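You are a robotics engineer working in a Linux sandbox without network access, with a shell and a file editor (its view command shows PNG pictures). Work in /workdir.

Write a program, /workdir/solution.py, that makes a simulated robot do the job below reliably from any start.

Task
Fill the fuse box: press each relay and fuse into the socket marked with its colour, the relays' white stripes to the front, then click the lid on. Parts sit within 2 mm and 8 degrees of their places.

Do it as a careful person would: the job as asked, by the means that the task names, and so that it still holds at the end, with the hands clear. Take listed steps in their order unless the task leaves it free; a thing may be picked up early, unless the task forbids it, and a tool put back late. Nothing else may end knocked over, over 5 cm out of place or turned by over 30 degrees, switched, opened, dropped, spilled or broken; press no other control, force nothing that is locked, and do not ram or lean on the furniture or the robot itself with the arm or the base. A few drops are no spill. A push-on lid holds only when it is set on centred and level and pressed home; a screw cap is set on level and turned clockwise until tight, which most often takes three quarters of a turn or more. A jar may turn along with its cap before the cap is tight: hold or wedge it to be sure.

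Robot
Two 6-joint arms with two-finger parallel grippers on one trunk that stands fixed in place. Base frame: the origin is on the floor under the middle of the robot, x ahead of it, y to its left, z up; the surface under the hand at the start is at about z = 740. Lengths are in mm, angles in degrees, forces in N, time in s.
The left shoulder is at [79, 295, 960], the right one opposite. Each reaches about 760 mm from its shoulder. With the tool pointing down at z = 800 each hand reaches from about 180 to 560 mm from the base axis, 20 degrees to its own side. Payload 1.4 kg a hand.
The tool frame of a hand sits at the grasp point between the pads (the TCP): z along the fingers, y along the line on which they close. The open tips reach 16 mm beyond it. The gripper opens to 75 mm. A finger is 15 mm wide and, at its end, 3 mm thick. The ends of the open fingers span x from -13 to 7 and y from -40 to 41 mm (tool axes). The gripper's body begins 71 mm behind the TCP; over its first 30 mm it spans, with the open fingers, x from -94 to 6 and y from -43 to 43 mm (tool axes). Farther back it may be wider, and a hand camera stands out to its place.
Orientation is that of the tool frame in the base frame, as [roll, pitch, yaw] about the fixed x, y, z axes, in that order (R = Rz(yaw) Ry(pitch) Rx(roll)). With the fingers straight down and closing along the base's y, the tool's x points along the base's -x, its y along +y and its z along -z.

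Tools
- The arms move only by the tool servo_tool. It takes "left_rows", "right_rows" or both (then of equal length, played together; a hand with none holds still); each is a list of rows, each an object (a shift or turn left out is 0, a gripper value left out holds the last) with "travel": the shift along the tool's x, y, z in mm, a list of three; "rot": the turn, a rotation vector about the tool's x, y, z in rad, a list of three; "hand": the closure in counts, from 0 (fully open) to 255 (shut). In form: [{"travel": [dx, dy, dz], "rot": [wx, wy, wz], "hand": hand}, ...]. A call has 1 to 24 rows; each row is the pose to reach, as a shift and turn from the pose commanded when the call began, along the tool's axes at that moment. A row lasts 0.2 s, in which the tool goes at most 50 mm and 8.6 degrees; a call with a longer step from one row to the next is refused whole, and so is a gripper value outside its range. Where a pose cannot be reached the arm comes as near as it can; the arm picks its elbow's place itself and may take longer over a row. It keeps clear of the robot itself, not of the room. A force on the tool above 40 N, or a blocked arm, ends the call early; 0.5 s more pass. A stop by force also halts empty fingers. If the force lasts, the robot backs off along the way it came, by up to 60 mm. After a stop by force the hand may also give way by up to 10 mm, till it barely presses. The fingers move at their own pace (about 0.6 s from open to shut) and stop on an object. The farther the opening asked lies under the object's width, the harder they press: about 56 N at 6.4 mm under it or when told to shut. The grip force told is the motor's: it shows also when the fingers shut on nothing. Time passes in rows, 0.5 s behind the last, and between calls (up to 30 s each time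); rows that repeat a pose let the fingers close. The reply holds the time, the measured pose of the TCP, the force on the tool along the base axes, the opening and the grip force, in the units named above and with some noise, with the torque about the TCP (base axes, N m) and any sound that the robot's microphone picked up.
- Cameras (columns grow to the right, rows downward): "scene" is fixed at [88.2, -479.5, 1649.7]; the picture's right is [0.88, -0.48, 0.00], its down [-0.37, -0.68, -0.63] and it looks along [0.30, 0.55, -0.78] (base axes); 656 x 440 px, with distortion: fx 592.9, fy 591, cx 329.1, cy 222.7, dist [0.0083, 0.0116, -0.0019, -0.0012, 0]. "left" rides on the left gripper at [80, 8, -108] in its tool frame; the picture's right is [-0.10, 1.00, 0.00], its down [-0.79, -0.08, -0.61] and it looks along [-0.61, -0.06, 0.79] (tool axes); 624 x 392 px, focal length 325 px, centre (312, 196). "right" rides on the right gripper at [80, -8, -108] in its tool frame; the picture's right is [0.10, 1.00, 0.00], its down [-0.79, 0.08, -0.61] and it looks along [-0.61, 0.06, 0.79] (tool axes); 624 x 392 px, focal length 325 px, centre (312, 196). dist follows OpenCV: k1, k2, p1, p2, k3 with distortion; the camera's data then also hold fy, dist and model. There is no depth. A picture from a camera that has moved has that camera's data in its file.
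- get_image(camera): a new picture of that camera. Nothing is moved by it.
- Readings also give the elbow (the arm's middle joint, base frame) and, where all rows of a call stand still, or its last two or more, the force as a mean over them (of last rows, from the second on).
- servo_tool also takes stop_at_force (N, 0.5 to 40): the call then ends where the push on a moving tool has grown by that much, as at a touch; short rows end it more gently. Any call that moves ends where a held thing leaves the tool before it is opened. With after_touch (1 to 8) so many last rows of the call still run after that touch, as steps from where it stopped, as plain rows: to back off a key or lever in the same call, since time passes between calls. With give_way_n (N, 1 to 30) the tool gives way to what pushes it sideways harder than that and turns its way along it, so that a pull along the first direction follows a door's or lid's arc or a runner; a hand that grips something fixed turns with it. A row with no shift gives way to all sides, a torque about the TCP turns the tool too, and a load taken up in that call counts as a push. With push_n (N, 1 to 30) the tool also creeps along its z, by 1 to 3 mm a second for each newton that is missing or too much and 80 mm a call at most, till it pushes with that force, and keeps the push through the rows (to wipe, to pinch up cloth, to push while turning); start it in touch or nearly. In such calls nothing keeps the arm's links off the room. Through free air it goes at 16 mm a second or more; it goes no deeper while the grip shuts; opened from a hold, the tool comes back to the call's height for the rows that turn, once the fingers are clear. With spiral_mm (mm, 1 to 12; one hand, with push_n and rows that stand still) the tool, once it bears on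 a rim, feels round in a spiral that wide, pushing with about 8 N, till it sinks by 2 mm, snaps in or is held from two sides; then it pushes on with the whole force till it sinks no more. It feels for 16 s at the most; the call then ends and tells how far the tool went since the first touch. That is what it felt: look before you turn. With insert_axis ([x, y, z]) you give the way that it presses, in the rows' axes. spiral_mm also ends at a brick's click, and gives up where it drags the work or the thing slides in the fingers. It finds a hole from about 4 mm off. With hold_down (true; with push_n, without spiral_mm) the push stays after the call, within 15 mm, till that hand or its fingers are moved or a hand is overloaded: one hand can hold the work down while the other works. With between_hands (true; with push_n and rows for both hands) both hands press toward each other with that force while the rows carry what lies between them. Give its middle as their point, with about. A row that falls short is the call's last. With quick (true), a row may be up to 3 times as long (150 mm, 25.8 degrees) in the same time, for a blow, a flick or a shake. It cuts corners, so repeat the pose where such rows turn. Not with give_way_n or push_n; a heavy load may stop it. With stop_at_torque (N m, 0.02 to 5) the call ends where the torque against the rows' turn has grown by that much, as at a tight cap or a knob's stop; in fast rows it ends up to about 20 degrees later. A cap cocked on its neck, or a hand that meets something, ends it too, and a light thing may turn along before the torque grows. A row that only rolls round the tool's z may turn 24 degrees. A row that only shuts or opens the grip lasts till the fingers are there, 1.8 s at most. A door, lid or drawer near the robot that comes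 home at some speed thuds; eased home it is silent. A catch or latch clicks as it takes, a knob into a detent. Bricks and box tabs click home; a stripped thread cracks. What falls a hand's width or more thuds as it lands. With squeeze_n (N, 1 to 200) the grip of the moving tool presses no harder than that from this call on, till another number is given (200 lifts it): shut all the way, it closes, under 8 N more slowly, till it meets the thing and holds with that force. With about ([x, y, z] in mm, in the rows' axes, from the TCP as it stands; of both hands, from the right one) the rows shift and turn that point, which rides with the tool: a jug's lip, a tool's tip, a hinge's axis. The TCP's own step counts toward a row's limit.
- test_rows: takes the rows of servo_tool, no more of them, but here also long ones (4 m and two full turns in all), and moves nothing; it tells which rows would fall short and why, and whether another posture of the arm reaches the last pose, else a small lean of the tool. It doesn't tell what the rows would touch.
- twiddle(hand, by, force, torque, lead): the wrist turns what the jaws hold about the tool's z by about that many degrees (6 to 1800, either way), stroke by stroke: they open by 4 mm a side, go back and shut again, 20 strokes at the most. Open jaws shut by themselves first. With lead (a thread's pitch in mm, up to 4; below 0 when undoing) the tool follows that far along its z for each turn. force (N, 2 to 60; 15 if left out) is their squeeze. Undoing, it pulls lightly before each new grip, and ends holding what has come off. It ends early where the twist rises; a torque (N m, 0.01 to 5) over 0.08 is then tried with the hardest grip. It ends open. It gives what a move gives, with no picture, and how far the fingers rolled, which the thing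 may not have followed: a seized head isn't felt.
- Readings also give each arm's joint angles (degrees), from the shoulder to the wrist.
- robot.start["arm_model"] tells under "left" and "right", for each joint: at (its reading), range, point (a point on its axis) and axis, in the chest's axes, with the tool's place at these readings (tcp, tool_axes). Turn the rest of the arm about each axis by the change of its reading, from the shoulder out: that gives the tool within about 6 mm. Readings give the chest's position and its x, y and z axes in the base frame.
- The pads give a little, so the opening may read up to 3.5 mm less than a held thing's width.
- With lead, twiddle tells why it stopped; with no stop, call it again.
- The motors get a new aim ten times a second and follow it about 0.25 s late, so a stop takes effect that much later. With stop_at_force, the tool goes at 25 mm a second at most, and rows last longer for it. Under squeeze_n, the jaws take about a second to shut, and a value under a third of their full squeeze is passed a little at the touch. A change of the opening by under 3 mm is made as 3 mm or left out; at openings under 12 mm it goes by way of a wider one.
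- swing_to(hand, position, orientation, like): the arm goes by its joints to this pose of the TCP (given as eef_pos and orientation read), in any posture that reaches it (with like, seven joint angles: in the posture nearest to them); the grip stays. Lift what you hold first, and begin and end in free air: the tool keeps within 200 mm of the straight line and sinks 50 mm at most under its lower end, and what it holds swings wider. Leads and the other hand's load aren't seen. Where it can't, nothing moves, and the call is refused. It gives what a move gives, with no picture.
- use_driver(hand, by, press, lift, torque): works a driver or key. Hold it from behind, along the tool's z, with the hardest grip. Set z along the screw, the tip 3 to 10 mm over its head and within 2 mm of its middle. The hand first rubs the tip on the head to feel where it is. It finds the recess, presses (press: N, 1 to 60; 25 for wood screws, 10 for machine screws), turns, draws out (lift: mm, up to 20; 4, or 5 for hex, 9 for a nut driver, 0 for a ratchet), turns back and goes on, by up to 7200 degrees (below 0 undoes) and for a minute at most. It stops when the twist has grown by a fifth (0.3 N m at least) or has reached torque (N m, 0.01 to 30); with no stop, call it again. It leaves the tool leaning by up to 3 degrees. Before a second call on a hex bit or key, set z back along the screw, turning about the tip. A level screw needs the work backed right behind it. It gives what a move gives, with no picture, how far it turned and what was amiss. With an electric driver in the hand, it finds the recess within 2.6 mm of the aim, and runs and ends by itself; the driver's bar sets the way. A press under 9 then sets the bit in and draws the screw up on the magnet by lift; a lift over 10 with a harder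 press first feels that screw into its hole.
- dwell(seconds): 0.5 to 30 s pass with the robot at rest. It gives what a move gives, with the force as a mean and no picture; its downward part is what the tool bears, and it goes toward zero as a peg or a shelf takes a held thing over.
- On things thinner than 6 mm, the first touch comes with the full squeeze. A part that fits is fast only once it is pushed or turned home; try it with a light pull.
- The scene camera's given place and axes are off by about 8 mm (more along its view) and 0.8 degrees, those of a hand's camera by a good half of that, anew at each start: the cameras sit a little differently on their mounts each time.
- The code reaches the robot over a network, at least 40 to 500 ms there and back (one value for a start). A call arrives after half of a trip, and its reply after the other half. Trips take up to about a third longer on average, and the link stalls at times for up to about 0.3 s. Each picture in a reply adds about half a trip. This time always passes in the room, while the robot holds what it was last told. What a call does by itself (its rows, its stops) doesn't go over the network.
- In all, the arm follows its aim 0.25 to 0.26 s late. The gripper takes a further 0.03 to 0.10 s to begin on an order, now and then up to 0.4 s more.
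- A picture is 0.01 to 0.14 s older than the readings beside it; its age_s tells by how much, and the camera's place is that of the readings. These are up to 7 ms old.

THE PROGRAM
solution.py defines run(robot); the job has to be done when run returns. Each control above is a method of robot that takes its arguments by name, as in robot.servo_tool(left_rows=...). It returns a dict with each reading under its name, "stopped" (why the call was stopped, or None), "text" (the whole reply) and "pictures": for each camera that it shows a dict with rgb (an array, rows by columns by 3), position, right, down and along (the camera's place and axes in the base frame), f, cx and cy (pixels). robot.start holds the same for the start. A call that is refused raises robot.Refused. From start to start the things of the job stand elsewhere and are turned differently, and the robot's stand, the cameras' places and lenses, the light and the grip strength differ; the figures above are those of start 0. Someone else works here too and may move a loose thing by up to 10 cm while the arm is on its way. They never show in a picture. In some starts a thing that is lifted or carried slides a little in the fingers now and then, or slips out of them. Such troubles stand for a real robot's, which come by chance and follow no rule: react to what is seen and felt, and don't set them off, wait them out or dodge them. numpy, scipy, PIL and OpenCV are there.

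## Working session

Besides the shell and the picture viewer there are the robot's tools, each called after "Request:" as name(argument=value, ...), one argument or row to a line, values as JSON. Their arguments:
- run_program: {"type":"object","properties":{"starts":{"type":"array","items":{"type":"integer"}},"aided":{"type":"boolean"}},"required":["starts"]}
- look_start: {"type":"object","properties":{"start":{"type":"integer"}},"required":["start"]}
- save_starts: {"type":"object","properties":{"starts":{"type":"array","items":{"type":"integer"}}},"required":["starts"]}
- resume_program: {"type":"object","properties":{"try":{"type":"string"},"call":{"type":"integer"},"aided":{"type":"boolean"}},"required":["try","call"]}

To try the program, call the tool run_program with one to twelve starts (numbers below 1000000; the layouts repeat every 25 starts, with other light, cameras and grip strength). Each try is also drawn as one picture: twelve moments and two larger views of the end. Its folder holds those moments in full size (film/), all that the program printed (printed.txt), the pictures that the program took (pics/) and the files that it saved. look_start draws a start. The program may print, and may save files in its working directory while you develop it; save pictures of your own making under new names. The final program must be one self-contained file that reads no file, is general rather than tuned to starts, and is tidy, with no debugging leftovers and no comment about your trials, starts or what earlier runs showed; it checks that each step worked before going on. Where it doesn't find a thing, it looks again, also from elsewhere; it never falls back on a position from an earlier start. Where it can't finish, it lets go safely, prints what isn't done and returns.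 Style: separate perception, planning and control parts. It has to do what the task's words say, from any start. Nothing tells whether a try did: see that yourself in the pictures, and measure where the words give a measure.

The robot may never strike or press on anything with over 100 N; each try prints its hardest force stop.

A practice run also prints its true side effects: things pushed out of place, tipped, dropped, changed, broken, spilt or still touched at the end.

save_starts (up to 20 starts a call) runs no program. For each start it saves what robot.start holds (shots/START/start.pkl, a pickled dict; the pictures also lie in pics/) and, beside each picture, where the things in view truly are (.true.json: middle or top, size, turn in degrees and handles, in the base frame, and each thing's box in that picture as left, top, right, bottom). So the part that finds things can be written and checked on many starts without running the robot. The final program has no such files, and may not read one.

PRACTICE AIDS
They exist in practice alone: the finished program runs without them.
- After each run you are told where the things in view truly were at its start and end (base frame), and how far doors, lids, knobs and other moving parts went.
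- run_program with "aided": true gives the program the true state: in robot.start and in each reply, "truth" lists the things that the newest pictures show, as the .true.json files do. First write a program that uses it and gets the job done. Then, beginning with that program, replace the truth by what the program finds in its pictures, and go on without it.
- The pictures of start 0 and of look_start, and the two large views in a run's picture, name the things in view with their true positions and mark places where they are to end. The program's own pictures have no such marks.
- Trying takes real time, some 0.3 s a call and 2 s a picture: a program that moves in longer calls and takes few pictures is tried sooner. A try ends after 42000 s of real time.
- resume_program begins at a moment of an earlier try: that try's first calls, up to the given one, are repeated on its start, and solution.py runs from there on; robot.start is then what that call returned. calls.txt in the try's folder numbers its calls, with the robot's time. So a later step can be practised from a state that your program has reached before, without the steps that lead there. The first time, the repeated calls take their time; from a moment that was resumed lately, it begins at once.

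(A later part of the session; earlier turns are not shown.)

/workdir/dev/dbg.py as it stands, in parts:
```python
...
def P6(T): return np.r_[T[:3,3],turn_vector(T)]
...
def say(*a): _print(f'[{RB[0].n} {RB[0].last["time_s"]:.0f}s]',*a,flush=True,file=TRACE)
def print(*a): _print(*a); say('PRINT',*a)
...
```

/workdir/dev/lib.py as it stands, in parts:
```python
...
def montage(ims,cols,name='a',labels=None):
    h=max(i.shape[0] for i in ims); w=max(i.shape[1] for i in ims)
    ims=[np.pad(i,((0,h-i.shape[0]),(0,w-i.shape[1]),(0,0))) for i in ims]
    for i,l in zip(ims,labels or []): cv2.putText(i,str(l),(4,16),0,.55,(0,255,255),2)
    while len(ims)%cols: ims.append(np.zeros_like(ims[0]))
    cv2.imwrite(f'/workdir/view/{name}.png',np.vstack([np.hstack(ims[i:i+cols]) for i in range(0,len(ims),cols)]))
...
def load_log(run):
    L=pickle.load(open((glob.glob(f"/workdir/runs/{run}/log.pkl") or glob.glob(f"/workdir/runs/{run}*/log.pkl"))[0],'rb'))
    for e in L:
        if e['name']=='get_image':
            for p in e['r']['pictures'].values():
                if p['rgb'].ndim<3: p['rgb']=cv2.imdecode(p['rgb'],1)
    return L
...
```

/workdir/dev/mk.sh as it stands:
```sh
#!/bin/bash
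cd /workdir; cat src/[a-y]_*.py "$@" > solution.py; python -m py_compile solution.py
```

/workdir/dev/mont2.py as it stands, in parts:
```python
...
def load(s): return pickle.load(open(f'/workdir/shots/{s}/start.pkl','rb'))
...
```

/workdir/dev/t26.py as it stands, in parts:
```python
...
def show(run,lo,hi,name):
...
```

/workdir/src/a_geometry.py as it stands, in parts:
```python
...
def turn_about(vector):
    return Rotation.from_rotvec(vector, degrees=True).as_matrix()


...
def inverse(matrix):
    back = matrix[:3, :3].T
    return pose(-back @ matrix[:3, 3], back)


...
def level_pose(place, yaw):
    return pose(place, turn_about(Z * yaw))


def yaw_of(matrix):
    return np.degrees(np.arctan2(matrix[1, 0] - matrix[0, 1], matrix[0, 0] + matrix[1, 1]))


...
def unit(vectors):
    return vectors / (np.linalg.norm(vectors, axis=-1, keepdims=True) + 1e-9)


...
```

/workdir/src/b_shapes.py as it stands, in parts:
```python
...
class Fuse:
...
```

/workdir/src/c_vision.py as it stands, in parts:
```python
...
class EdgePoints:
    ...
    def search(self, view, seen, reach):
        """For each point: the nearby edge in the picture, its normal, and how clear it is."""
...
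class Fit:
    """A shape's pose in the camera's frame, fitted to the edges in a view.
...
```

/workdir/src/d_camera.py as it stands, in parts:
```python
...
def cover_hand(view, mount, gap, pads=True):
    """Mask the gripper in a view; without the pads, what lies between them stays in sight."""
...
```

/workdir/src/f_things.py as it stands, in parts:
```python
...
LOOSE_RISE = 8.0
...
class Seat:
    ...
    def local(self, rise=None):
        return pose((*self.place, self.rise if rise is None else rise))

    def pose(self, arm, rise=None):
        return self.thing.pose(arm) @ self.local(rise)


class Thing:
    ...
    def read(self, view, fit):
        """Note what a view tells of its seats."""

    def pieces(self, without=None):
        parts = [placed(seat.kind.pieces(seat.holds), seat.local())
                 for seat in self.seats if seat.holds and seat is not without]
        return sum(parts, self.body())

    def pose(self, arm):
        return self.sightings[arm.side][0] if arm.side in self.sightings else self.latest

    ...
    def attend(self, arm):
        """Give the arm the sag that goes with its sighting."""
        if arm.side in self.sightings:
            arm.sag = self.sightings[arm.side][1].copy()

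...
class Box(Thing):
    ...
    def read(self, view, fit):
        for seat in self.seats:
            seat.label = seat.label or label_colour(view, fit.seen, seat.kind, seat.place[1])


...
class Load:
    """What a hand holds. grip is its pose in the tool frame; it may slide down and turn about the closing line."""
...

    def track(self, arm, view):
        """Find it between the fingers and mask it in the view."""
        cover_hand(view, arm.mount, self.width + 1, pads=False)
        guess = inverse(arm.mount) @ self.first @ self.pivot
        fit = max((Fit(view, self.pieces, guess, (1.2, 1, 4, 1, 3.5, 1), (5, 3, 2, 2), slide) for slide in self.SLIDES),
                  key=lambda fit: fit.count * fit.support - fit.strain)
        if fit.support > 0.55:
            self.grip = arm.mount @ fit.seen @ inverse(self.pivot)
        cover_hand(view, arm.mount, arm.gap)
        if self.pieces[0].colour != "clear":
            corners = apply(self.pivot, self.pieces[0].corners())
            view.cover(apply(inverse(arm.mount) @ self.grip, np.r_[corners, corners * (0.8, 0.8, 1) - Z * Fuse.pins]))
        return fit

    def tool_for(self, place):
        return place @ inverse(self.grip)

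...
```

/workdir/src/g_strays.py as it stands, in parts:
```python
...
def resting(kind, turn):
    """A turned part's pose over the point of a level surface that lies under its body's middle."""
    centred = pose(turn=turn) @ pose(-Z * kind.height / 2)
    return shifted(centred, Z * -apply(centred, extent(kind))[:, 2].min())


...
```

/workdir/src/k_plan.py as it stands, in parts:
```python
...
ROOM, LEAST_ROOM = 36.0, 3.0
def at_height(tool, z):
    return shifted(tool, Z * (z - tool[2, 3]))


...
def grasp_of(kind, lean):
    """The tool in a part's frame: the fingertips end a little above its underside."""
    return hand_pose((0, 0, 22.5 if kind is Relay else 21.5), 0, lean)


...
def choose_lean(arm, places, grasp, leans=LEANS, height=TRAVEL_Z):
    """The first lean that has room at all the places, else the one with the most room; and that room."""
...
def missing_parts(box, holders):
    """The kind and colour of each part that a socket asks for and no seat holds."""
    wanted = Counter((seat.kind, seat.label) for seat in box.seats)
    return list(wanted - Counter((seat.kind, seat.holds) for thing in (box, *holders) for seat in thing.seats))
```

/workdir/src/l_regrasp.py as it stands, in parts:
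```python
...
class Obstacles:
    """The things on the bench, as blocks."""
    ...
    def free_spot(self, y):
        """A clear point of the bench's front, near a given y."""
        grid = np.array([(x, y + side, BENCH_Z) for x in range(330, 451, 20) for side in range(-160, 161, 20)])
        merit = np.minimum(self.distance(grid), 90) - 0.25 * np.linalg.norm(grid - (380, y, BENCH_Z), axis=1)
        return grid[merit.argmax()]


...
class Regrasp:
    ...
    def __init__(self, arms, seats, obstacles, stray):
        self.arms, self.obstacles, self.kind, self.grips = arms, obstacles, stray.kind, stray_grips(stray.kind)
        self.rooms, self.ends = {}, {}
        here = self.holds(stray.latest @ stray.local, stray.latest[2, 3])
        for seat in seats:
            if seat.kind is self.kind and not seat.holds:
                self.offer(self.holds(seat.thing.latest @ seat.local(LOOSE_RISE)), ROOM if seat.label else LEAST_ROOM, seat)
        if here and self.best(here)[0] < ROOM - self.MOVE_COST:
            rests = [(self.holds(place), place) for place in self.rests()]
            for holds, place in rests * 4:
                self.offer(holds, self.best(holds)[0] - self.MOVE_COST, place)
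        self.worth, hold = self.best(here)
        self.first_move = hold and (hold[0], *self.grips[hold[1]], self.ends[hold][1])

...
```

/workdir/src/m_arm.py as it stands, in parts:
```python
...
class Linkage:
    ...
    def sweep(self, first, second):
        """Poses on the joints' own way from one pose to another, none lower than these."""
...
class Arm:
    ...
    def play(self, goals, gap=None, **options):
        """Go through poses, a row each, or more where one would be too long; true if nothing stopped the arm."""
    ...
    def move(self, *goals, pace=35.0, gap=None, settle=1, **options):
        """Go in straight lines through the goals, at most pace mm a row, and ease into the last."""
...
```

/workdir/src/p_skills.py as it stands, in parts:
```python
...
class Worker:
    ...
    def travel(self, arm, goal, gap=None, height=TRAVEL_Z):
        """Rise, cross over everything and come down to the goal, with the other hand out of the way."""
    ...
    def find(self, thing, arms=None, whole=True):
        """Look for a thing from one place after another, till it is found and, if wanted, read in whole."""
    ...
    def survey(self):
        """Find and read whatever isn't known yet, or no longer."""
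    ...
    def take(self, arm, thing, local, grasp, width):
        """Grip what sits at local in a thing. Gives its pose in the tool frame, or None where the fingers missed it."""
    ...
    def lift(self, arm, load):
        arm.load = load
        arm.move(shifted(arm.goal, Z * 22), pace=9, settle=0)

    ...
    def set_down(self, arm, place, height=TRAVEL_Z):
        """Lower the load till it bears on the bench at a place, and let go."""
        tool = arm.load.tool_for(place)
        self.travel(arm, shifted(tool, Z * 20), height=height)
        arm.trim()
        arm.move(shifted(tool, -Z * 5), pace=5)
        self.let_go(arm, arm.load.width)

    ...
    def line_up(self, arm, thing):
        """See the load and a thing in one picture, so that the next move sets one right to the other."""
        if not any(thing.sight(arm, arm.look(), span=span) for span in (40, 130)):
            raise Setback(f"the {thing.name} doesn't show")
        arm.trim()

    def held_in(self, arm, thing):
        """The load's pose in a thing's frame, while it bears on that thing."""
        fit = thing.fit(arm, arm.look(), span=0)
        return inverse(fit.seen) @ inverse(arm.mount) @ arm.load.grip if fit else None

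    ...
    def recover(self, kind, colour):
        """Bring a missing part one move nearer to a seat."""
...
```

```bash
cd /workdir; cat > dev/t62.py <<'E'
exec(open('/workdir/dev/lib.py').read())
ims=[];lab=[]
for run,ns in (('023_start4',(55,61,65,70,90,110)),('023_start20',(39,45,49,54,57))):
    L=load_log(run)
    for e in L:
        if e['n'] in ns and e['name']=='get_image':
            p=list(e['r']['pictures'].values())[0]
            ims.append(cv2.resize(p['rgb'][40:220,220:420,::-1],None,fx=2,fy=2,interpolation=cv2.INTER_CUBIC)); lab.append(e['n'])
            print(run,e['n'],[(t['centre'],t['yaw'],t['tilt']) for t in e['r']['truth'] if t['name'].endswith('fuse') and (t['centre'][2]>775 or t['tilt']>20)])
montage(ims,4,labels=lab)
E
python dev/t62.py
```

```text
023_start4 55 [([371.0, 88.0, 744.0], 120.0, 90)]
023_start4 61 [([503.0, 136.0, 822.0], -90.0, 3)]
023_start4 65 [([501.0, 138.0, 795.0], -90.0, 2)]
023_start4 70 [([500.0, 137.0, 793.0], -90.0, 1)]
023_start4 90 [([498.0, 136.0, 794.0], -90.0, 1)]
023_start4 110 [([504.0, 135.0, 797.0], -89.0, 2)]
023_start20 39 [([383.0, -150.0, 744.0], 88.0, 90)]
023_start20 45 [([500.0, 127.0, 820.0], -90.0, 1)]
023_start20 49 [([497.0, 124.0, 797.0], -89.0, 2)]
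023_start20 54 [([500.0, 128.0, 793.0], -90.0, 5)]
023_start20 57 [([499.0, 109.0, 780.0], -14.0, 90)]
```

View /workdir/view/a.png

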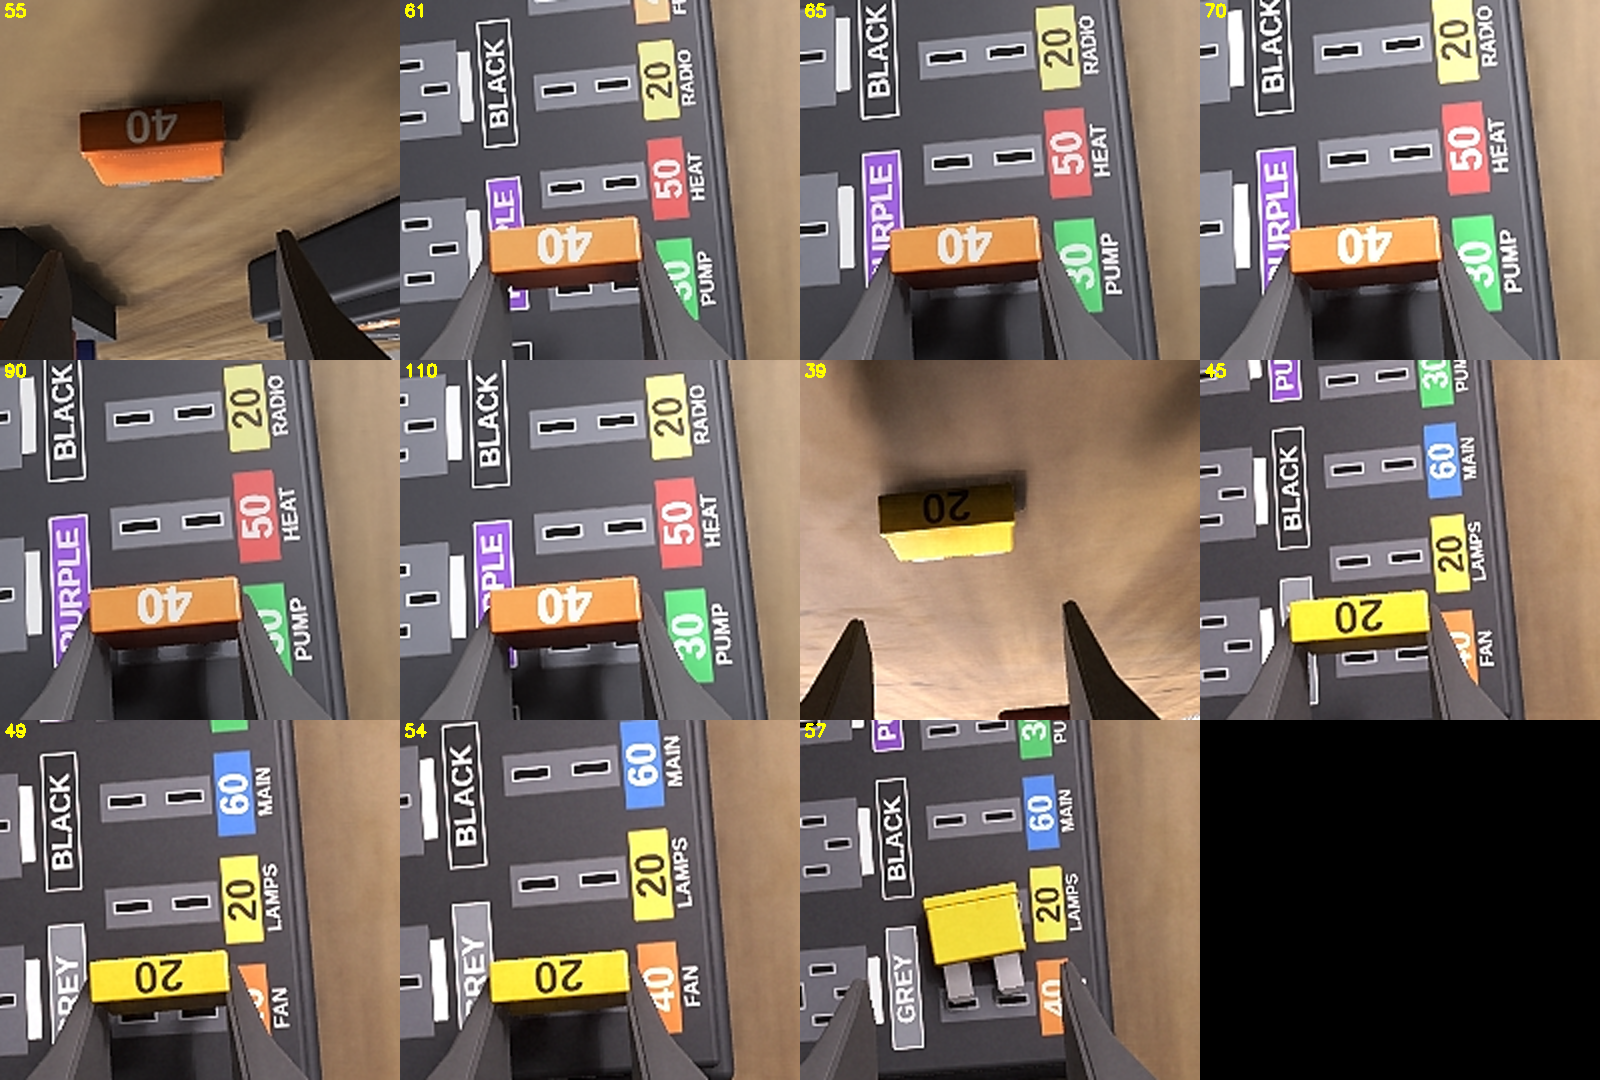

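```bash
cd /workdir; python - <<'E'
p='src/l_regrasp.py'; s=open(p).read()
s=s.replace("seat.local(LOOSE_RISE)), ROOM","seat.local(-2)), ROOM")
open(p,'w').write(s)
p='src/f_things.py'; s=open(p).read()
a=s.index('    def track(self'); b=s.index('        cover_hand(view, arm.mount, arm.gap)')
s=s[:a]+'''    def track(self, arm, view):
        """Find it between the fingers and mask it in the view. Seen from straight above, a slide wouldn't show."""
        cover_hand(view, arm.mount, self.width + 1, pads=False)
        guess = inverse(arm.mount) @ self.first @ self.pivot
        fit = max((Fit(view, self.pieces, guess, (1.2, 1, 4, 1, 3.5, 1), (5, 3, 2, 2), slide) for slide in self.SLIDES),
                  key=lambda fit: fit.count * fit.support - fit.strain)
        if fit.support > 0.55 and unit(inverse(guess)[:3, 3])[2] < 0.9:
            self.grip = arm.mount @ fit.seen @ inverse(self.pivot)
'''+s[b:]
open(p,'w').write(s)
E
cat > dev/z_flip.py <<'E'

# experiment: entries with the turned-over grip
def _entry(w,arm,socket,tilt,x0,draw,sweep,depth):
    toe=pose((-0.4*socket.kind.length,0,-socket.kind.pins))
    heading=yaw_of(arm.heading(arm.tool))-yaw_of(socket.pose(arm))
    lead=-draw*np.array([1,np.tan(np.radians(np.clip(heading-12*np.sign(heading),-45,45)))])
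    def tool(d,drawn,slant,side=0):
        shift=toe[:3,3]*X+(*(np.array([x0,side])+drawn*lead),-d)
        return arm.load.tool_for(socket.pose(arm,0)@pose(shift,turn_about(-Y*slant*tilt))@inverse(toe))
    s0=sweep[0] if sweep else 0
    arm.move(tool(-20,0,1,s0),tool(-8,0,1,s0),pace=8)
    w.line_up(arm,socket.thing)
    ys=[y for a,b in zip(sweep,sweep[1:]) for y in np.linspace(a,b,int(abs(a-b)/1.2)+2)[1:]]
    shares=(0.2,0.4,0.6,0.8,1,1)
    arm.play([tool(d*1.0,0,1,s0) for d in (-6,-4,-2,0,depth/2,depth)]+[tool(depth,0,1,y) for y in ys]+[tool(depth,sh,1) for sh in shares]
             +[tool(depth+(5-depth)*sh,1-0.55*sh**2,1-1.125*sh) for sh in shares]+[tool(6.5,0.35,0)]*2)
    place=w.held_in(arm,socket.thing); place=place if place is None else inverse(socket.local(0))@place
    t=min([t for t in RB[0].truth if t['name']==arm.load.name],key=lambda t:np.linalg.norm(t['centre']-arm.tool[:3,3]),default=None)
    say('VAR',(tilt,x0,draw,sweep,depth),arm.side,socket.thing.name,None if place is None else P6(place),t and (t['centre'],t['tilt']),'TRUE_RISE',t and t['centre'][2]-5-socket.thing.height)
    arm.move(at_height(arm.goal,arm.load.tool_for(socket.pose(arm,socket.kind.pins+6))[2,3]),pace=5,settle=0)
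VARS=[(11,2,7,(),2),(8,2,7,(-3,4,0),2.5),(8,2,7,(3,-4,0),2.5),(8,2,7,(-4,5,-4,0),3.5),(0,0,0,(-4,5,-4,0),3.5),(5,1.5,5,(0,-4,4,-2,0),3)]
class Done(Exception): pass
def _seat(w,arm,socket,colour,home):
    others=[s for s in socket.thing.seats if s is not socket]
    socket.thing.attend(arm)
    w.travel(arm,arm.load.tool_for(socket.pose(arm,socket.kind.pins+26))); w.line_up(arm,socket.thing)
    for v in VARS*3: _entry(w,arm,socket,*v)
    raise Done
def _run(robot):
    w=Worker(robot); w.survey(); h=w.holders[1]; arm=w.arms[1]; w.find(w.lid)
    if not missing_parts(w.box,w.holders):
        seat=max(h.seats,key=lambda s:-s.place[1]-s.place[0]); colour=seat.holds
        lean,room=choose_lean(arm,[seat.pose(arm)],lambda l:grasp_of(Fuse,l))
        grip=w.take(arm,h,seat.local(),grasp_of(Fuse,lean),9); seat.holds=None
        w.lift(arm,Load(f'{colour} fuse',Fuse.pieces(colour,True),9,grip))
        w.set_down(arm,level_pose(Obstacles(w.things).free_spot(-50),20)@resting(Fuse,turn_about(X*12)))
    Worker.seat=_seat
    for k in range(8):
        try:
            w.survey(); w.recover(*missing_parts(w.box,w.holders)[0])
        except Setback as e: print('Setback',e)
        except Done: break
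E
dev/mk.sh dev/dbg.py dev/z_flip.py; python - <<'E'
import pickle
P=pickle.load(open('/workdir/dev/layouts.pkl','rb'))
for s in range(25): print(s,round(P[s]['box'][1,3]),P[s]['relay holder'][:2,3].round(),P[s]['fuse holder'][:2,3].round(),P[s]['lid'][:2,3].round(),end=' | ')
E
```

```text
0 138 [446. 434.] [ 509. -182.] [620. 428.] | 1 24 [432. 250.] [ 553. -239.] [609. 353.] | 2 79 [376. 364.] [ 422. -176.] [620. 404.] | 3 60 [353. 287.] [ 363. -160.] [561. 395.] | 4 85 [344. 329.] [352. -88.] [590. 429.] | 5 45 [381. 287.] [ 346. -252.] [596. 365.] | 6 34 [382. 194.] [ 343. -208.] [616. 349.] | 7 37 [469. 295.] [ 488. -290.] [622. 333.] | 8 -40 [385. 267.] [ 456. -298.] [578. 323.] | 9 4 [357. 185.] [ 591. -282.] [578. 358.] | 10 23 [344. 284.] [ 346. -205.] [630. 350.] | 11 33 [398. 278.] [ 453. -251.] [565. 335.] | 12 14 [410. 294.] [ 415. -211.] [611. 367.] | 13 30 [473. 298.] [ 400. -249.] [627. 311.] | 14 -24 [463. 177.] [ 517. -374.] [620. 220.] | 15 30 [455. 269.] [ 469. -256.] [610. 303.] | 16 24 [415. 260.] [ 596. -242.] [617. 359.] | 17 24 [410. 289.] [ 571. -267.] [596. 305.] | 18 29 [406. 271.] [ 483. -301.] [605. 350.] | 19 101 [447. 337.] [ 386. -140.] [610. 395.] | 20 0 [449. 271.] [ 576. -302.] [627. 308.] | 21 -39 [440. 216.] [ 407. -310.] [620. 287.] | 22 -7 [412. 187.] [ 469. -354.] [583. 283.] | 23 -53 [457. 162.] [ 389. -256.] [620. 248.] | 24 21 [443. 289.] [ 520. -253.] [613. 371.] | 
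```

Request:
run_program(
  starts=[4,20,1,10,7,12],
  aided=true,
)

```text
start 4: the program ran to its end; ended at 412 s after 166 calls; force stops 0; side effects: fuse0 is still touched; picture: runs/024_start4/film.png
truly, at the start (base frame, mm): grey relay middle [316.0, 321.0, 767.0], turned -73.0 degrees; black relay middle [334.0, 265.0, 767.0], turned -73.0 degrees; purple relay middle [363.0, 366.0, 767.0], turned -73.0 degrees; black relay middle [380.0, 310.0, 767.0], turned -73.0 degrees; grey relay middle [299.0, 376.0, 767.0], turned -73.0 degrees; orange fuse middle [589.0, -62.0, 744.0], turned -55.0 degrees; yellow fuse middle [292.0, -44.0, 765.0], turned -59.0 degrees; blue fuse middle [413.0, -132.0, 765.0], turned -59.0 degrees; green fuse middle [340.0, -123.0, 765.0], turned -59.0 degrees; red fuse middle [389.0, -93.0, 765.0], turned -59.0 degrees; yellow fuse middle [316.0, -84.0, 765.0], turned -59.0 degrees; orange fuse middle [366.0, -54.0, 765.0], turned -59.0 degrees; green fuse middle [364.0, -162.0, 765.0], turned -59.0 degrees; fuse box lid middle [590.0, 429.0, 773.0], turned -82.0 degrees; relay holder middle [344.0, 329.0, 750.0], turned -73.0 degrees; scrap tray middle [405.0, -670.0, 754.0], turned -90.0 degrees
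truly, at the end (base frame, mm): grey relay middle [316.0, 321.0, 767.0], turned -73.0 degrees; black relay middle [334.0, 265.0, 767.0], turned -73.0 degrees; purple relay middle [363.0, 366.0, 767.0], turned -73.0 degrees; black relay middle [380.0, 310.0, 767.0], turned -73.0 degrees; grey relay middle [299.0, 376.0, 767.0], turned -73.0 degrees; orange fuse middle [498.0, 135.0, 795.0], turned -90.0 degrees; yellow fuse middle [292.0, -44.0, 765.0], turned -59.0 degrees; blue fuse middle [413.0, -132.0, 765.0], turned -59.0 degrees; green fuse middle [340.0, -123.0, 765.0], turned -59.0 degrees; red fuse middle [389.0, -93.0, 765.0], turned -59.0 degrees; yellow fuse middle [316.0, -84.0, 765.0], turned -59.0 degrees; orange fuse middle [366.0, -54.0, 765.0], turned -59.0 degrees; green fuse middle [364.0, -162.0, 765.0], turned -59.0 degrees; fuse box lid middle [590.0, 429.0, 773.0], turned -82.0 degrees; relay holder middle [344.0, 329.0, 750.0], turned -73.0 degrees; fuse holder middle [353.0, -88.0, 750.0], turned -59.0 degrees

start 20: the program ran to its end; ended at 355 s after 150 calls; force stops 0; side effects: fuse1 is still touched; picture: runs/024_start20/film.png
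truly, at the start (base frame, mm): grey relay middle [423.0, 257.0, 767.0], turned -62.0 degrees; black relay middle [450.0, 205.0, 767.0], turned -62.0 degrees; purple relay middle [461.0, 309.0, 767.0], turned -62.0 degrees; black relay middle [487.0, 258.0, 767.0], turned -62.0 degrees; grey relay middle [396.0, 308.0, 767.0], turned -62.0 degrees; orange fuse middle [607.0, -234.0, 765.0], turned -92.0 degrees; yellow fuse middle [483.0, -224.0, 744.0], turned 29.0 degrees; blue fuse middle [603.0, -372.0, 765.0], turned -92.0 degrees; green fuse middle [546.0, -325.0, 765.0], turned -92.0 degrees; red fuse middle [604.0, -326.0, 765.0], turned -92.0 degrees; yellow fuse middle [548.0, -279.0, 765.0], turned -92.0 degrees; orange fuse middle [606.0, -280.0, 765.0], turned -92.0 degrees; green fuse middle [545.0, -370.0, 765.0], turned -92.0 degrees; fuse box lid middle [627.0, 308.0, 773.0], turned -91.0 degrees; relay holder middle [448.0, 270.0, 750.0], turned -62.0 degrees; scrap tray middle [405.0, -770.0, 754.0], turned -90.0 degrees
truly, at the end (base frame, mm): grey relay middle [423.0, 257.0, 767.0], turned -62.0 degrees; black relay middle [450.0, 205.0, 767.0], turned -62.0 degrees; purple relay middle [461.0, 309.0, 767.0], turned -62.0 degrees; black relay middle [487.0, 258.0, 767.0], turned -62.0 degrees; grey relay middle [396.0, 308.0, 767.0], turned -62.0 degrees; orange fuse middle [607.0, -234.0, 765.0], turned -92.0 degrees; yellow fuse middle [497.0, 35.0, 795.0], turned -90.0 degrees; blue fuse middle [603.0, -372.0, 765.0], turned -92.0 degrees; green fuse middle [546.0, -325.0, 765.0], turned -92.0 degrees; red fuse middle [604.0, -326.0, 765.0], turned -92.0 degrees; yellow fuse middle [548.0, -279.0, 765.0], turned -92.0 degrees; orange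 fuse middle [606.0, -280.0, 765.0], turned -92.0 degrees; green fuse middle [545.0, -370.0, 765.0], turned -92.0 degrees; fuse box lid middle [627.0, 308.0, 773.0], turned -91.0 degrees; relay holder middle [448.0, 270.0, 750.0], turned -62.0 degrees; fuse holder middle [576.0, -302.0, 750.0], turned -92.0 degrees

start 1: the program ran to its end; ended at 356 s after 161 calls; force stops 0; side effects: fuse7 is still touched; picture: runs/024_start1/film.png
truly, at the start (base frame, mm): grey relay middle [409.0, 232.0, 767.0], turned -52.0 degrees; black relay middle [444.0, 186.0, 767.0], turned -52.0 degrees; purple relay middle [436.0, 291.0, 767.0], turned -52.0 degrees; black relay middle [472.0, 245.0, 767.0], turned -52.0 degrees; grey relay middle [373.0, 278.0, 767.0], turned -52.0 degrees; orange fuse middle [590.0, -174.0, 765.0], turned -97.0 degrees; yellow fuse middle [532.0, -167.0, 765.0], turned -97.0 degrees; blue fuse middle [573.0, -311.0, 765.0], turned -97.0 degrees; green fuse middle [521.0, -259.0, 765.0], turned -97.0 degrees; red fuse middle [578.0, -266.0, 765.0], turned -97.0 degrees; yellow fuse middle [527.0, -213.0, 765.0], turned -97.0 degrees; orange fuse middle [584.0, -220.0, 765.0], turned -97.0 degrees; green fuse middle [515.0, -304.0, 765.0], turned -97.0 degrees; fuse box lid middle [609.0, 353.0, 773.0], turned -93.0 degrees; relay holder middle [431.0, 250.0, 750.0], turned -52.0 degrees; fuse holder middle [553.0, -239.0, 750.0], turned -97.0 degrees
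truly, at the end (base frame, mm): grey relay middle [409.0, 232.0, 767.0], turned -52.0 degrees; black relay middle [444.0, 186.0, 767.0], turned -52.0 degrees; purple relay middle [436.0, 291.0, 767.0], turned -52.0 degrees; black relay middle [472.0, 245.0, 767.0], turned -52.0 degrees; grey relay middle [373.0, 278.0, 767.0], turned -52.0 degrees; orange fuse middle [590.0, -174.0, 765.0], turned -97.0 degrees; yellow fuse middle [532.0, -167.0, 765.0], turned -97.0 degrees; blue fuse middle [573.0, -311.0, 765.0], turned -97.0 degrees; green fuse middle [521.0, -259.0, 765.0], turned -97.0 degrees; red fuse middle [578.0, -266.0, 765.0], turned -97.0 degrees; yellow fuse middle [527.0, -213.0, 765.0], turned -97.0 degrees; orange fuse middle [584.0, -220.0, 765.0], turned -97.0 degrees; green fuse middle [498.0, 35.0, 795.0], turned -90.0 degrees; fuse box lid middle [609.0, 353.0, 773.0], turned -93.0 degrees; relay holder middle [431.0, 250.0, 750.0], turned -52.0 degrees; fuse holder middle [552.0, -239.0, 750.0], turned -97.0 degrees

start 10: the program ran to its end; ended at 412 s after 175 calls; force stops 0; side effects: fuse7 is still touched; picture: runs/024_start10/film.png
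truly, at the start (base frame, mm): grey relay middle [319.0, 270.0, 767.0], turned -61.0 degrees; black relay middle [348.0, 219.0, 767.0], turned -61.0 degrees; purple relay middle [356.0, 324.0, 767.0], turned -61.0 degrees; black relay middle [384.0, 273.0, 767.0], turned -61.0 degrees; grey relay middle [291.0, 321.0, 767.0], turned -61.0 degrees; orange fuse middle [369.0, -134.0, 765.0], turned -85.0 degrees; yellow fuse middle [311.0, -139.0, 765.0], turned -85.0 degrees; blue fuse middle [381.0, -272.0, 765.0], turned -85.0 degrees; green fuse middle [319.0, -231.0, 765.0], turned -85.0 degrees; red fuse middle [377.0, -226.0, 765.0], turned -85.0 degrees; yellow fuse middle [315.0, -185.0, 765.0], turned -85.0 degrees; orange fuse middle [373.0, -180.0, 765.0], turned -85.0 degrees; green fuse middle [323.0, -277.0, 765.0], turned -85.0 degrees; fuse box lid middle [630.0, 350.0, 773.0], turned -75.0 degrees; fuse holder middle [346.0, -205.0, 750.0], turned -85.0 degrees; relay holder middle [345.0, 284.0, 750.0], turned -61.0 degrees
truly, at the end (base frame, mm): grey relay middle [319.0, 270.0, 767.0], turned -61.0 degrees; black relay middle [348.0, 219.0, 767.0], turned -61.0 degrees; purple relay middle [356.0, 324.0, 767.0], turned -61.0 degrees; black relay middle [384.0, 273.0, 767.0], turned -61.0 degrees; grey relay middle [291.0, 321.0, 767.0], turned -61.0 degrees; yellow fuse middle [311.0, -139.0, 765.0], turned -85.0 degrees; blue fuse middle [381.0, -272.0, 765.0], turned -85.0 degrees; green fuse middle [319.0, -231.0, 765.0], turned -85.0 degrees; red fuse middle [377.0, -226.0, 765.0], turned -85.0 degrees; yellow fuse middle [315.0, -185.0, 765.0], turned -85.0 degrees; orange fuse middle [373.0, -180.0, 765.0], turned -85.0 degrees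; green fuse middle [499.0, 126.0, 795.0], turned -90.0 degrees; fuse box lid middle [630.0, 350.0, 773.0], turned -75.0 degrees; relay holder middle [345.0, 284.0, 750.0], turned -61.0 degrees; fuse holder middle [346.0, -205.0, 750.0], turned -85.0 degrees; leaflet middle [824.0, -20.0, 873.0], turned -90.0 degrees
Setback the green fuse isn't where it was

start 7: the program ran to its end; ended at 358 s after 162 calls; force stops 0; side effects: fuse7 is still touched; picture: runs/024_start7/film.png
truly, at the start (base frame, mm): grey relay middle [441.0, 302.0, 767.0], turned -104.0 degrees; black relay middle [427.0, 246.0, 767.0], turned -104.0 degrees; purple relay middle [504.0, 317.0, 767.0], turned -104.0 degrees; black relay middle [490.0, 260.0, 767.0], turned -104.0 degrees; grey relay middle [454.0, 359.0, 767.0], turned -104.0 degrees; orange fuse middle [536.0, -232.0, 765.0], turned -107.0 degrees; yellow fuse middle [481.0, -215.0, 765.0], turned -107.0 degrees; blue fuse middle [496.0, -364.0, 765.0], turned -107.0 degrees; green fuse middle [454.0, -303.0, 765.0], turned -107.0 degrees; red fuse middle [509.0, -320.0, 765.0], turned -107.0 degrees; yellow fuse middle [467.0, -259.0, 765.0], turned -107.0 degrees; orange fuse middle [523.0, -276.0, 765.0], turned -107.0 degrees; green fuse middle [440.0, -347.0, 765.0], turned -107.0 degrees; fuse box lid middle [622.0, 333.0, 773.0], turned -91.0 degrees; relay holder middle [469.0, 295.0, 750.0], turned -104.0 degrees; fuse holder middle [488.0, -289.0, 750.0], turned -107.0 degrees
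truly, at the end (base frame, mm): grey relay middle [441.0, 302.0, 767.0], turned -104.0 degrees; black relay middle [427.0, 246.0, 767.0], turned -104.0 degrees; black relay middle [490.0, 260.0, 767.0], turned -104.0 degrees; grey relay middle [454.0, 359.0, 767.0], turned -104.0 degrees; orange fuse middle [536.0, -232.0, 765.0], turned -107.0 degrees; yellow fuse middle [481.0, -215.0, 765.0], turned -107.0 degrees; blue fuse middle [496.0, -364.0, 765.0], turned -107.0 degrees; green fuse middle [454.0, -303.0, 765.0], turned -107.0 degrees; red fuse middle [509.0, -320.0, 765.0], turned -107.0 degrees; yellow fuse middle [467.0, -259.0, 765.0], turned -107.0 degrees; orange fuse middle [523.0, -276.0, 765.0], turned -107.0 degrees; green fuse middle [497.0, 96.0, 795.0], turned -90.0 degrees; fuse box lid middle [622.0, 333.0, 773.0], turned -91.0 degrees; relay holder middle [469.0, 295.0, 750.0], turned -104.0 degrees; fuse holder middle [488.0, -289.0, 750.0], turned -107.0 degrees; leaflet middle [804.0, 16.0, 873.0], turned -89.0 degrees

start 12: the program ran to its end; ended at 411 s after 174 calls; force stops 0; side effects: fuse7 is still touched; picture: runs/024_start12/film.png
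truly, at the start (base frame, mm): grey relay middle [384.0, 282.0, 767.0], turned -65.0 degrees; black relay middle [408.0, 229.0, 767.0], turned -65.0 degrees; purple relay middle [424.0, 333.0, 767.0], turned -65.0 degrees; black relay middle [448.0, 280.0, 767.0], turned -65.0 degrees; grey relay middle [359.0, 334.0, 767.0], turned -65.0 degrees; orange fuse middle [399.0, -138.0, 765.0], turned -55.0 degrees; yellow fuse middle [352.0, -172.0, 765.0], turned -55.0 degrees; blue fuse middle [479.0, -251.0, 765.0], turned -55.0 degrees; green fuse middle [405.0, -247.0, 765.0], turned -55.0 degrees; red fuse middle [453.0, -213.0, 765.0], turned -55.0 degrees; yellow fuse middle [379.0, -210.0, 765.0], turned -55.0 degrees; orange fuse middle [426.0, -176.0, 765.0], turned -55.0 degrees; green fuse middle [432.0, -284.0, 765.0], turned -55.0 degrees; fuse box lid middle [611.0, 367.0, 773.0], turned -101.0 degrees; relay holder middle [410.0, 294.0, 750.0], turned -65.0 degrees; fuse holder middle [416.0, -211.0, 750.0], turned -55.0 degrees
truly, at the end (base frame, mm): grey relay middle [384.0, 282.0, 767.0], turned -65.0 degrees; black relay middle [408.0, 229.0, 767.0], turned -65.0 degrees; purple relay middle [424.0, 333.0, 767.0], turned -65.0 degrees; black relay middle [448.0, 280.0, 767.0], turned -65.0 degrees; grey relay middle [359.0, 334.0, 767.0], turned -65.0 degrees; orange fuse middle [399.0, -138.0, 765.0], turned -55.0 degrees; yellow fuse middle [352.0, -172.0, 765.0], turned -55.0 degrees; blue fuse middle [479.0, -251.0, 765.0], turned -55.0 degrees; green fuse middle [405.0, -247.0, 765.0], turned -55.0 degrees; red fuse middle [453.0, -213.0, 765.0], turned -55.0 degrees; yellow fuse middle [379.0, -210.0, 765.0], turned -55.0 degrees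; orange fuse middle [426.0, -176.0, 765.0], turned -55.0 degrees; green fuse middle [498.0, 96.0, 793.0], turned -90.0 degrees; fuse box lid middle [611.0, 367.0, 773.0], turned -101.0 degrees; relay holder middle [410.0, 294.0, 750.0], turned -65.0 degrees; fuse holder middle [416.0, -211.0, 750.0], turned -55.0 degrees
Setback the green fuse isn't where it was
```

```bash
cd /workdir; cat > dev/t63.py <<'E'
import re,glob,sys,collections
tab=collections.defaultdict(list)
for d in sorted(glob.glob(f'/workdir/runs/{sys.argv[1]}_*')):
    print('==',d)
    row=collections.defaultdict(list)
    for l in open(d+'/trace.txt'):
        if ' VAR ' in l:
            v=l.split('VAR ')[1].split(') left')[0].split(') right')[0]
            rise=l.split('TRUE_RISE')[1].strip(); est=re.search(r'\[([^\]]*)\]',l.split('VAR')[1]).group(1).split()
            row[v].append(f'{rise}/{float(est[2]):.1f}({float(est[0]):.1f},{float(est[1]):.1f})')
            tab[v].append(float(rise) if rise!='None' else 99)
        elif any(k in l for k in ('REGRASP','DRAG','PRINT','took','NONE','REPLY')): print(l.rstrip()[:200])
    for v,r in row.items(): print('  ',v,*r)
for v,r in tab.items(): print(v,sum(x<10.5 for x in r),len(r))
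E
python dev/t63.py 024
```

```text
== /workdir/runs/024_start1
[19 39s]   took [-1.18 -0.21  0.51  0.01  0.18 -0.22] gap 7.7
[28 55s] REGRASP ('right', 30.0, 'yaw 111 lean -30', '->', (array([ 370. , -161. ,  744.5]), array([-0., -1., -0.]), 'yaw -90 lean -30'), np.float64(-7.327616135035669))
[35 80s]   took [ 0.19  0.22 -1.05  0.08 -0.29  0.11] gap 28.6
[45 104s] REGRASP ('left', 30.0, 'yaw -90 lean 45', '->', 'fuse place 4 from the left (green)', np.float64(4.672383864964331))
[52 129s]   took [ 0.9  -1.98  3.85 -0.85  0.62  0.14] gap 28.6
   (11, 2, 7, (), 2 12.0/13.0(3.9,-2.1) 10.0/10.5(0.2,-1.0) 9.0/9.8(0.1,-1.1)
   (8, 2, 7, (-3, 4, 0), 2.5 9.0/9.8(-0.0,-1.1) 9.0/10.0(0.1,-1.1) 9.0/9.7(0.2,-1.1)
   (8, 2, 7, (3, -4, 0), 2.5 9.0/10.1(0.2,-1.1) 9.0/10.3(0.2,-1.0) 9.0/9.9(-0.1,-1.0)
   (8, 2, 7, (-4, 5, -4, 0), 3.5 12.0/13.0(1.8,-3.7) 12.0/13.0(1.1,-4.3) 9.0/9.7(0.2,-1.1)
   (0, 0, 0, (-4, 5, -4, 0), 3.5 12.0/13.0(2.0,-4.4) 10.0/10.6(0.3,-1.0) 9.0/10.1(0.2,-1.0)
   (5, 1.5, 5, (0, -4, 4, -2, 0), 3 9.0/9.6(0.2,-1.1) 9.0/9.8(0.1,-1.1) 9.0/9.8(0.1,-1.0)
== /workdir/runs/024_start10
[13 31s]   see fuse holder right NONE
[25 50s]   took [-1.69 -0.64  0.05 -0.26  0.2  -0.1 ] gap 8.0
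[35 70s] REGRASP ('right', 30.0, 'yaw 107 lean -15', '->', (array([335.5 , -39.53, 744.5 ]), array([ 0.5 , -0.87, -0.  ]), 'yaw -60 lean -15'), np.float64(12.178238184355308))
[41 92s]   took [-0.9  -1.82  0.91  0.58 -0.19 -0.29] gap 28.5
[51 114s] REGRASP ('left', 30.0, 'yaw -61 lean 45', '->', 'fuse place 1 from the left (orange)', np.float64(24.17823818435531))
[54 130s]   see green fuse left NONE
[54 130s] PRINT Setback the green fuse isn't where it was
[60 148s] REGRASP ('left', 30.0, 'yaw -72 lean 45', '->', 'fuse place 1 from the left (orange)', np.float64(22.76604619037849))
[66 168s]   took [-0.31 -0.38  1.93 -0.1   0.4  -0.05] gap 28.9
   (11, 2, 7, (), 2 8.0/9.2(0.2,0.2) 7.0/7.3(0.1,0.1) 6.0/7.1(0.1,0.0)
   (8, 2, 7, (-3, 4, 0), 2.5 12.0/12.9(0.8,-2.3) 8.0/8.9(0.1,0.2) 12.0/13.0(1.8,-4.0)
   (8, 2, 7, (3, -4, 0), 2.5 8.0/9.0(0.1,0.2) 8.0/9.0(0.1,0.2) 9.0/9.4(0.0,0.1)
   (8, 2, 7, (-4, 5, -4, 0), 3.5 12.0/12.9(2.2,-4.1) 8.0/9.1(0.1,0.1) 12.0/12.8(-0.1,-4.0)
   (0, 0, 0, (-4, 5, -4, 0), 3.5 12.0/12.9(1.5,-4.5) 12.0/13.0(0.9,-5.7) 12.0/12.8(1.6,-6.0)
   (5, 1.5, 5, (0, -4, 4, -2, 0), 3 8.0/9.2(0.1,0.1) 8.0/8.8(0.1,0.2) 8.0/8.7(0.0,0.0)
== /workdir/runs/024_start12
[22 42s]   took [-1.28 -0.16  1.43  0.09  0.03 -0.43] gap 7.8
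[31 59s] REGRASP ('right', 30.0, 'yaw 109 lean -22', '->', (array([375.5 ,  -9.53, 744.5 ]), array([ 0.5 , -0.87, -0.  ]), 'yaw -60 lean -22'), np.float64(5.6951172008309925))
[38 85s]   took [-0.4   0.09 -0.57  0.36 -0.38 -0.29] gap 28.5
[48 108s] REGRASP ('left', 30.0, 'yaw -61 lean 45', '->', 'fuse place 2 from the left (yellow)', np.float64(17.695117200830992))
[53 130s]   see green fuse left NONE
[53 130s] PRINT Setback the green fuse isn't where it was
[58 142s] REGRASP ('left', 30.0, 'yaw -60 lean 45', '->', 'fuse place 2 from the left (yellow)', np.float64(17.694969883658686))
[65 169s]   took [ 0.94 -1.11  1.18 -0.26  0.38  0.07] gap 28.3
   (11, 2, 7, (), 2 6.0/6.4(0.6,-0.2) 6.0/6.8(0.5,0.2) 6.0/6.6(0.5,0.0)
   (8, 2, 7, (-3, 4, 0), 2.5 6.0/7.2(0.5,-0.1) 12.0/12.9(0.5,-4.0) 12.0/12.8(0.6,-5.0)
   (8, 2, 7, (3, -4, 0), 2.5 6.0/7.2(0.5,-0.1) 7.0/8.1(0.5,0.1) 6.0/7.0(0.5,0.0)
   (8, 2, 7, (-4, 5, -4, 0), 3.5 5.0/6.2(0.5,-0.2) 6.0/6.5(0.5,0.2) 8.0/8.6(0.6,-0.2)
   (0, 0, 0, (-4, 5, -4, 0), 3.5 15.0/16.0(0.7,-4.0) 9.0/9.4(0.2,0.0) 12.0/12.9(-0.5,-6.5)
   (5, 1.5, 5, (0, -4, 4, -2, 0), 3 7.0/7.7(0.5,0.2) 7.0/7.4(0.5,-0.0) 7.0/7.9(0.5,-0.1)
== /workdir/runs/024_start20
[18 37s] REGRASP ('right', 30.0, 'yaw 119 lean -22', '->', (array([ 370. , -161. ,  744.5]), array([-0., -1., -0.]), 'yaw -90 lean -22'), np.float64(-4.863151147147619))
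[24 60s]   took [-0.21 -0.99 -0.34  0.68 -0.17  0.24] gap 28.7
[34 85s] REGRASP ('left', 30.0, 'yaw -91 lean 45', '->', 'fuse place 4 from the left (green)', np.float64(7.136848852852381))
[41 112s]   took [ 0.98 -1.15  1.42 -0.47  0.18 -0.17] gap 28.6
   (11, 2, 7, (), 2 9.0/8.0(-0.0,-0.7) 8.0/7.9(0.0,-0.8) 9.0/8.1(0.1,-0.7)
   (8, 2, 7, (-3, 4, 0), 2.5 8.0/7.9(0.1,-0.9) 8.0/7.2(0.1,-0.9) 8.0/7.2(0.0,-0.8)
   (8, 2, 7, (3, -4, 0), 2.5 9.0/8.0(0.1,-0.8) 8.0/7.6(0.0,-0.8) 9.0/8.1(-0.0,-0.7)
   (8, 2, 7, (-4, 5, -4, 0), 3.5 12.0/11.5(1.5,-4.9) 8.0/7.6(0.0,-0.8) 8.0/7.0(0.0,-0.8)
   (0, 0, 0, (-4, 5, -4, 0), 3.5 10.0/9.3(0.3,-0.8) 8.0/7.9(0.1,-0.8) 9.0/8.2(0.1,-0.8)
   (5, 1.5, 5, (0, -4, 4, -2, 0), 3 8.0/7.7(0.0,-0.8) 8.0/7.8(0.1,-0.8) 8.0/7.8(-0.0,-0.8)
== /workdir/runs/024_start4
[20 44s] REGRASP None
[20 44s] DRAG right yaw -0 lean 32 [-70.   0.   0.]
[33 76s] REGRASP ('right', 30.0, 'yaw -33 lean 22', '->', (array([375.5 ,  90.47, 744.5 ]), array([ 0.5 , -0.87, -0.  ]), 'yaw 120 lean 22'), np.float64(16.754524543923694))
[39 98s]   took [-0.88  0.23 -1.32 -0.14  0.35  0.2 ] gap 28.4
[51 131s] REGRASP ('left', 30.0, 'yaw -59 lean 45', '->', 'fuse place 4 from the left (green)', np.float64(28.754524543923694))
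[57 149s]   took [ 0.35 -0.25  2.75 -0.61  0.38  0.48] gap 28.6
   (11, 2, 7, (), 2 10.0/10.8(-0.2,0.3) 10.0/11.0(-0.5,0.4) 9.0/9.9(-0.1,0.3)
   (8, 2, 7, (-3, 4, 0), 2.5 12.0/13.3(0.4,-1.8) 12.0/13.4(1.0,-2.5) 12.0/13.2(0.2,-3.3)
   (8, 2, 7, (3, -4, 0), 2.5 9.0/10.5(-0.3,0.3) 10.0/11.2(0.5,0.5) 9.0/10.1(-0.1,0.3)
   (8, 2, 7, (-4, 5, -4, 0), 3.5 12.0/13.3(1.9,-2.9) 12.0/13.2(0.9,-3.5) 12.0/13.3(0.4,-2.4)
   (0, 0, 0, (-4, 5, -4, 0), 3.5 12.0/13.3(1.4,-3.7) 12.0/13.3(1.8,-4.5) 8.0/9.4(0.0,0.2)
   (5, 1.5, 5, (0, -4, 4, -2, 0), 3 8.0/9.6(-0.0,0.2) 9.0/9.9(0.0,0.3) 9.0/10.3(-0.0,0.3)
== /workdir/runs/024_start7
[20 38s]   took [-0.26 -0.22  1.61 -0.16  0.17  0.26] gap 7.8
[29 54s] REGRASP ('right', 30.0, 'yaw 111 lean -30', '->', (array([ 370. , -161. ,  744.5]), array([-0., -1., -0.]), 'yaw -90 lean -30'), np.float64(6.592073791825371))
[36 79s]   took [-1.69 -0.63  0.01  0.26 -0.25 -0.24] gap 28.5
[46 103s] REGRASP ('left', 30.0, 'yaw -89 lean 45', '->', 'fuse place 2 from the left (yellow)', np.float64(18.59207379182537))
[53 128s]   took [ 0.53 -1.99  1.82 -0.71 -0.11 -0.15] gap 28.8
   (11, 2, 7, (), 2 11.0/9.1(-1.7,-1.4) 8.0/6.0(-0.3,-0.9) 8.0/5.7(-0.2,-0.9)
   (8, 2, 7, (-3, 4, 0), 2.5 11.0/9.2(-1.8,-1.6) 9.0/6.7(-0.3,-0.9) 8.0/6.2(-0.2,-1.0)
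   (8, 2, 7, (3, -4, 0), 2.5 8.0/6.2(-0.3,-1.0) 9.0/7.0(-0.3,-1.0) 10.0/7.4(-0.5,-1.0)
   (8, 2, 7, (-4, 5, -4, 0), 3.5 8.0/6.0(-0.2,-1.0) 8.0/6.0(-0.1,-1.0) 8.0/5.8(-0.2,-1.0)
   (0, 0, 0, (-4, 5, -4, 0), 3.5 12.0/9.5(0.5,-1.9) 10.0/7.4(0.2,-1.0) 12.0/9.5(-0.3,-1.9)
   (5, 1.5, 5, (0, -4, 4, -2, 0), 3 9.0/6.6(-0.1,-1.0) 9.0/6.7(-0.1,-1.1) 7.0/5.0(0.0,-1.1)
(11, 2, 7, (), 2 16 18
(8, 2, 7, (-3, 4, 0), 2.5 10 18
(8, 2, 7, (3, -4, 0), 2.5 18 18
(8, 2, 7, (-4, 5, -4, 0), 3.5 10 18
(0, 0, 0, (-4, 5, -4, 0), 3.5 8 18
(5, 1.5, 5, (0, -4, 4, -2, 0), 3 18 18
```

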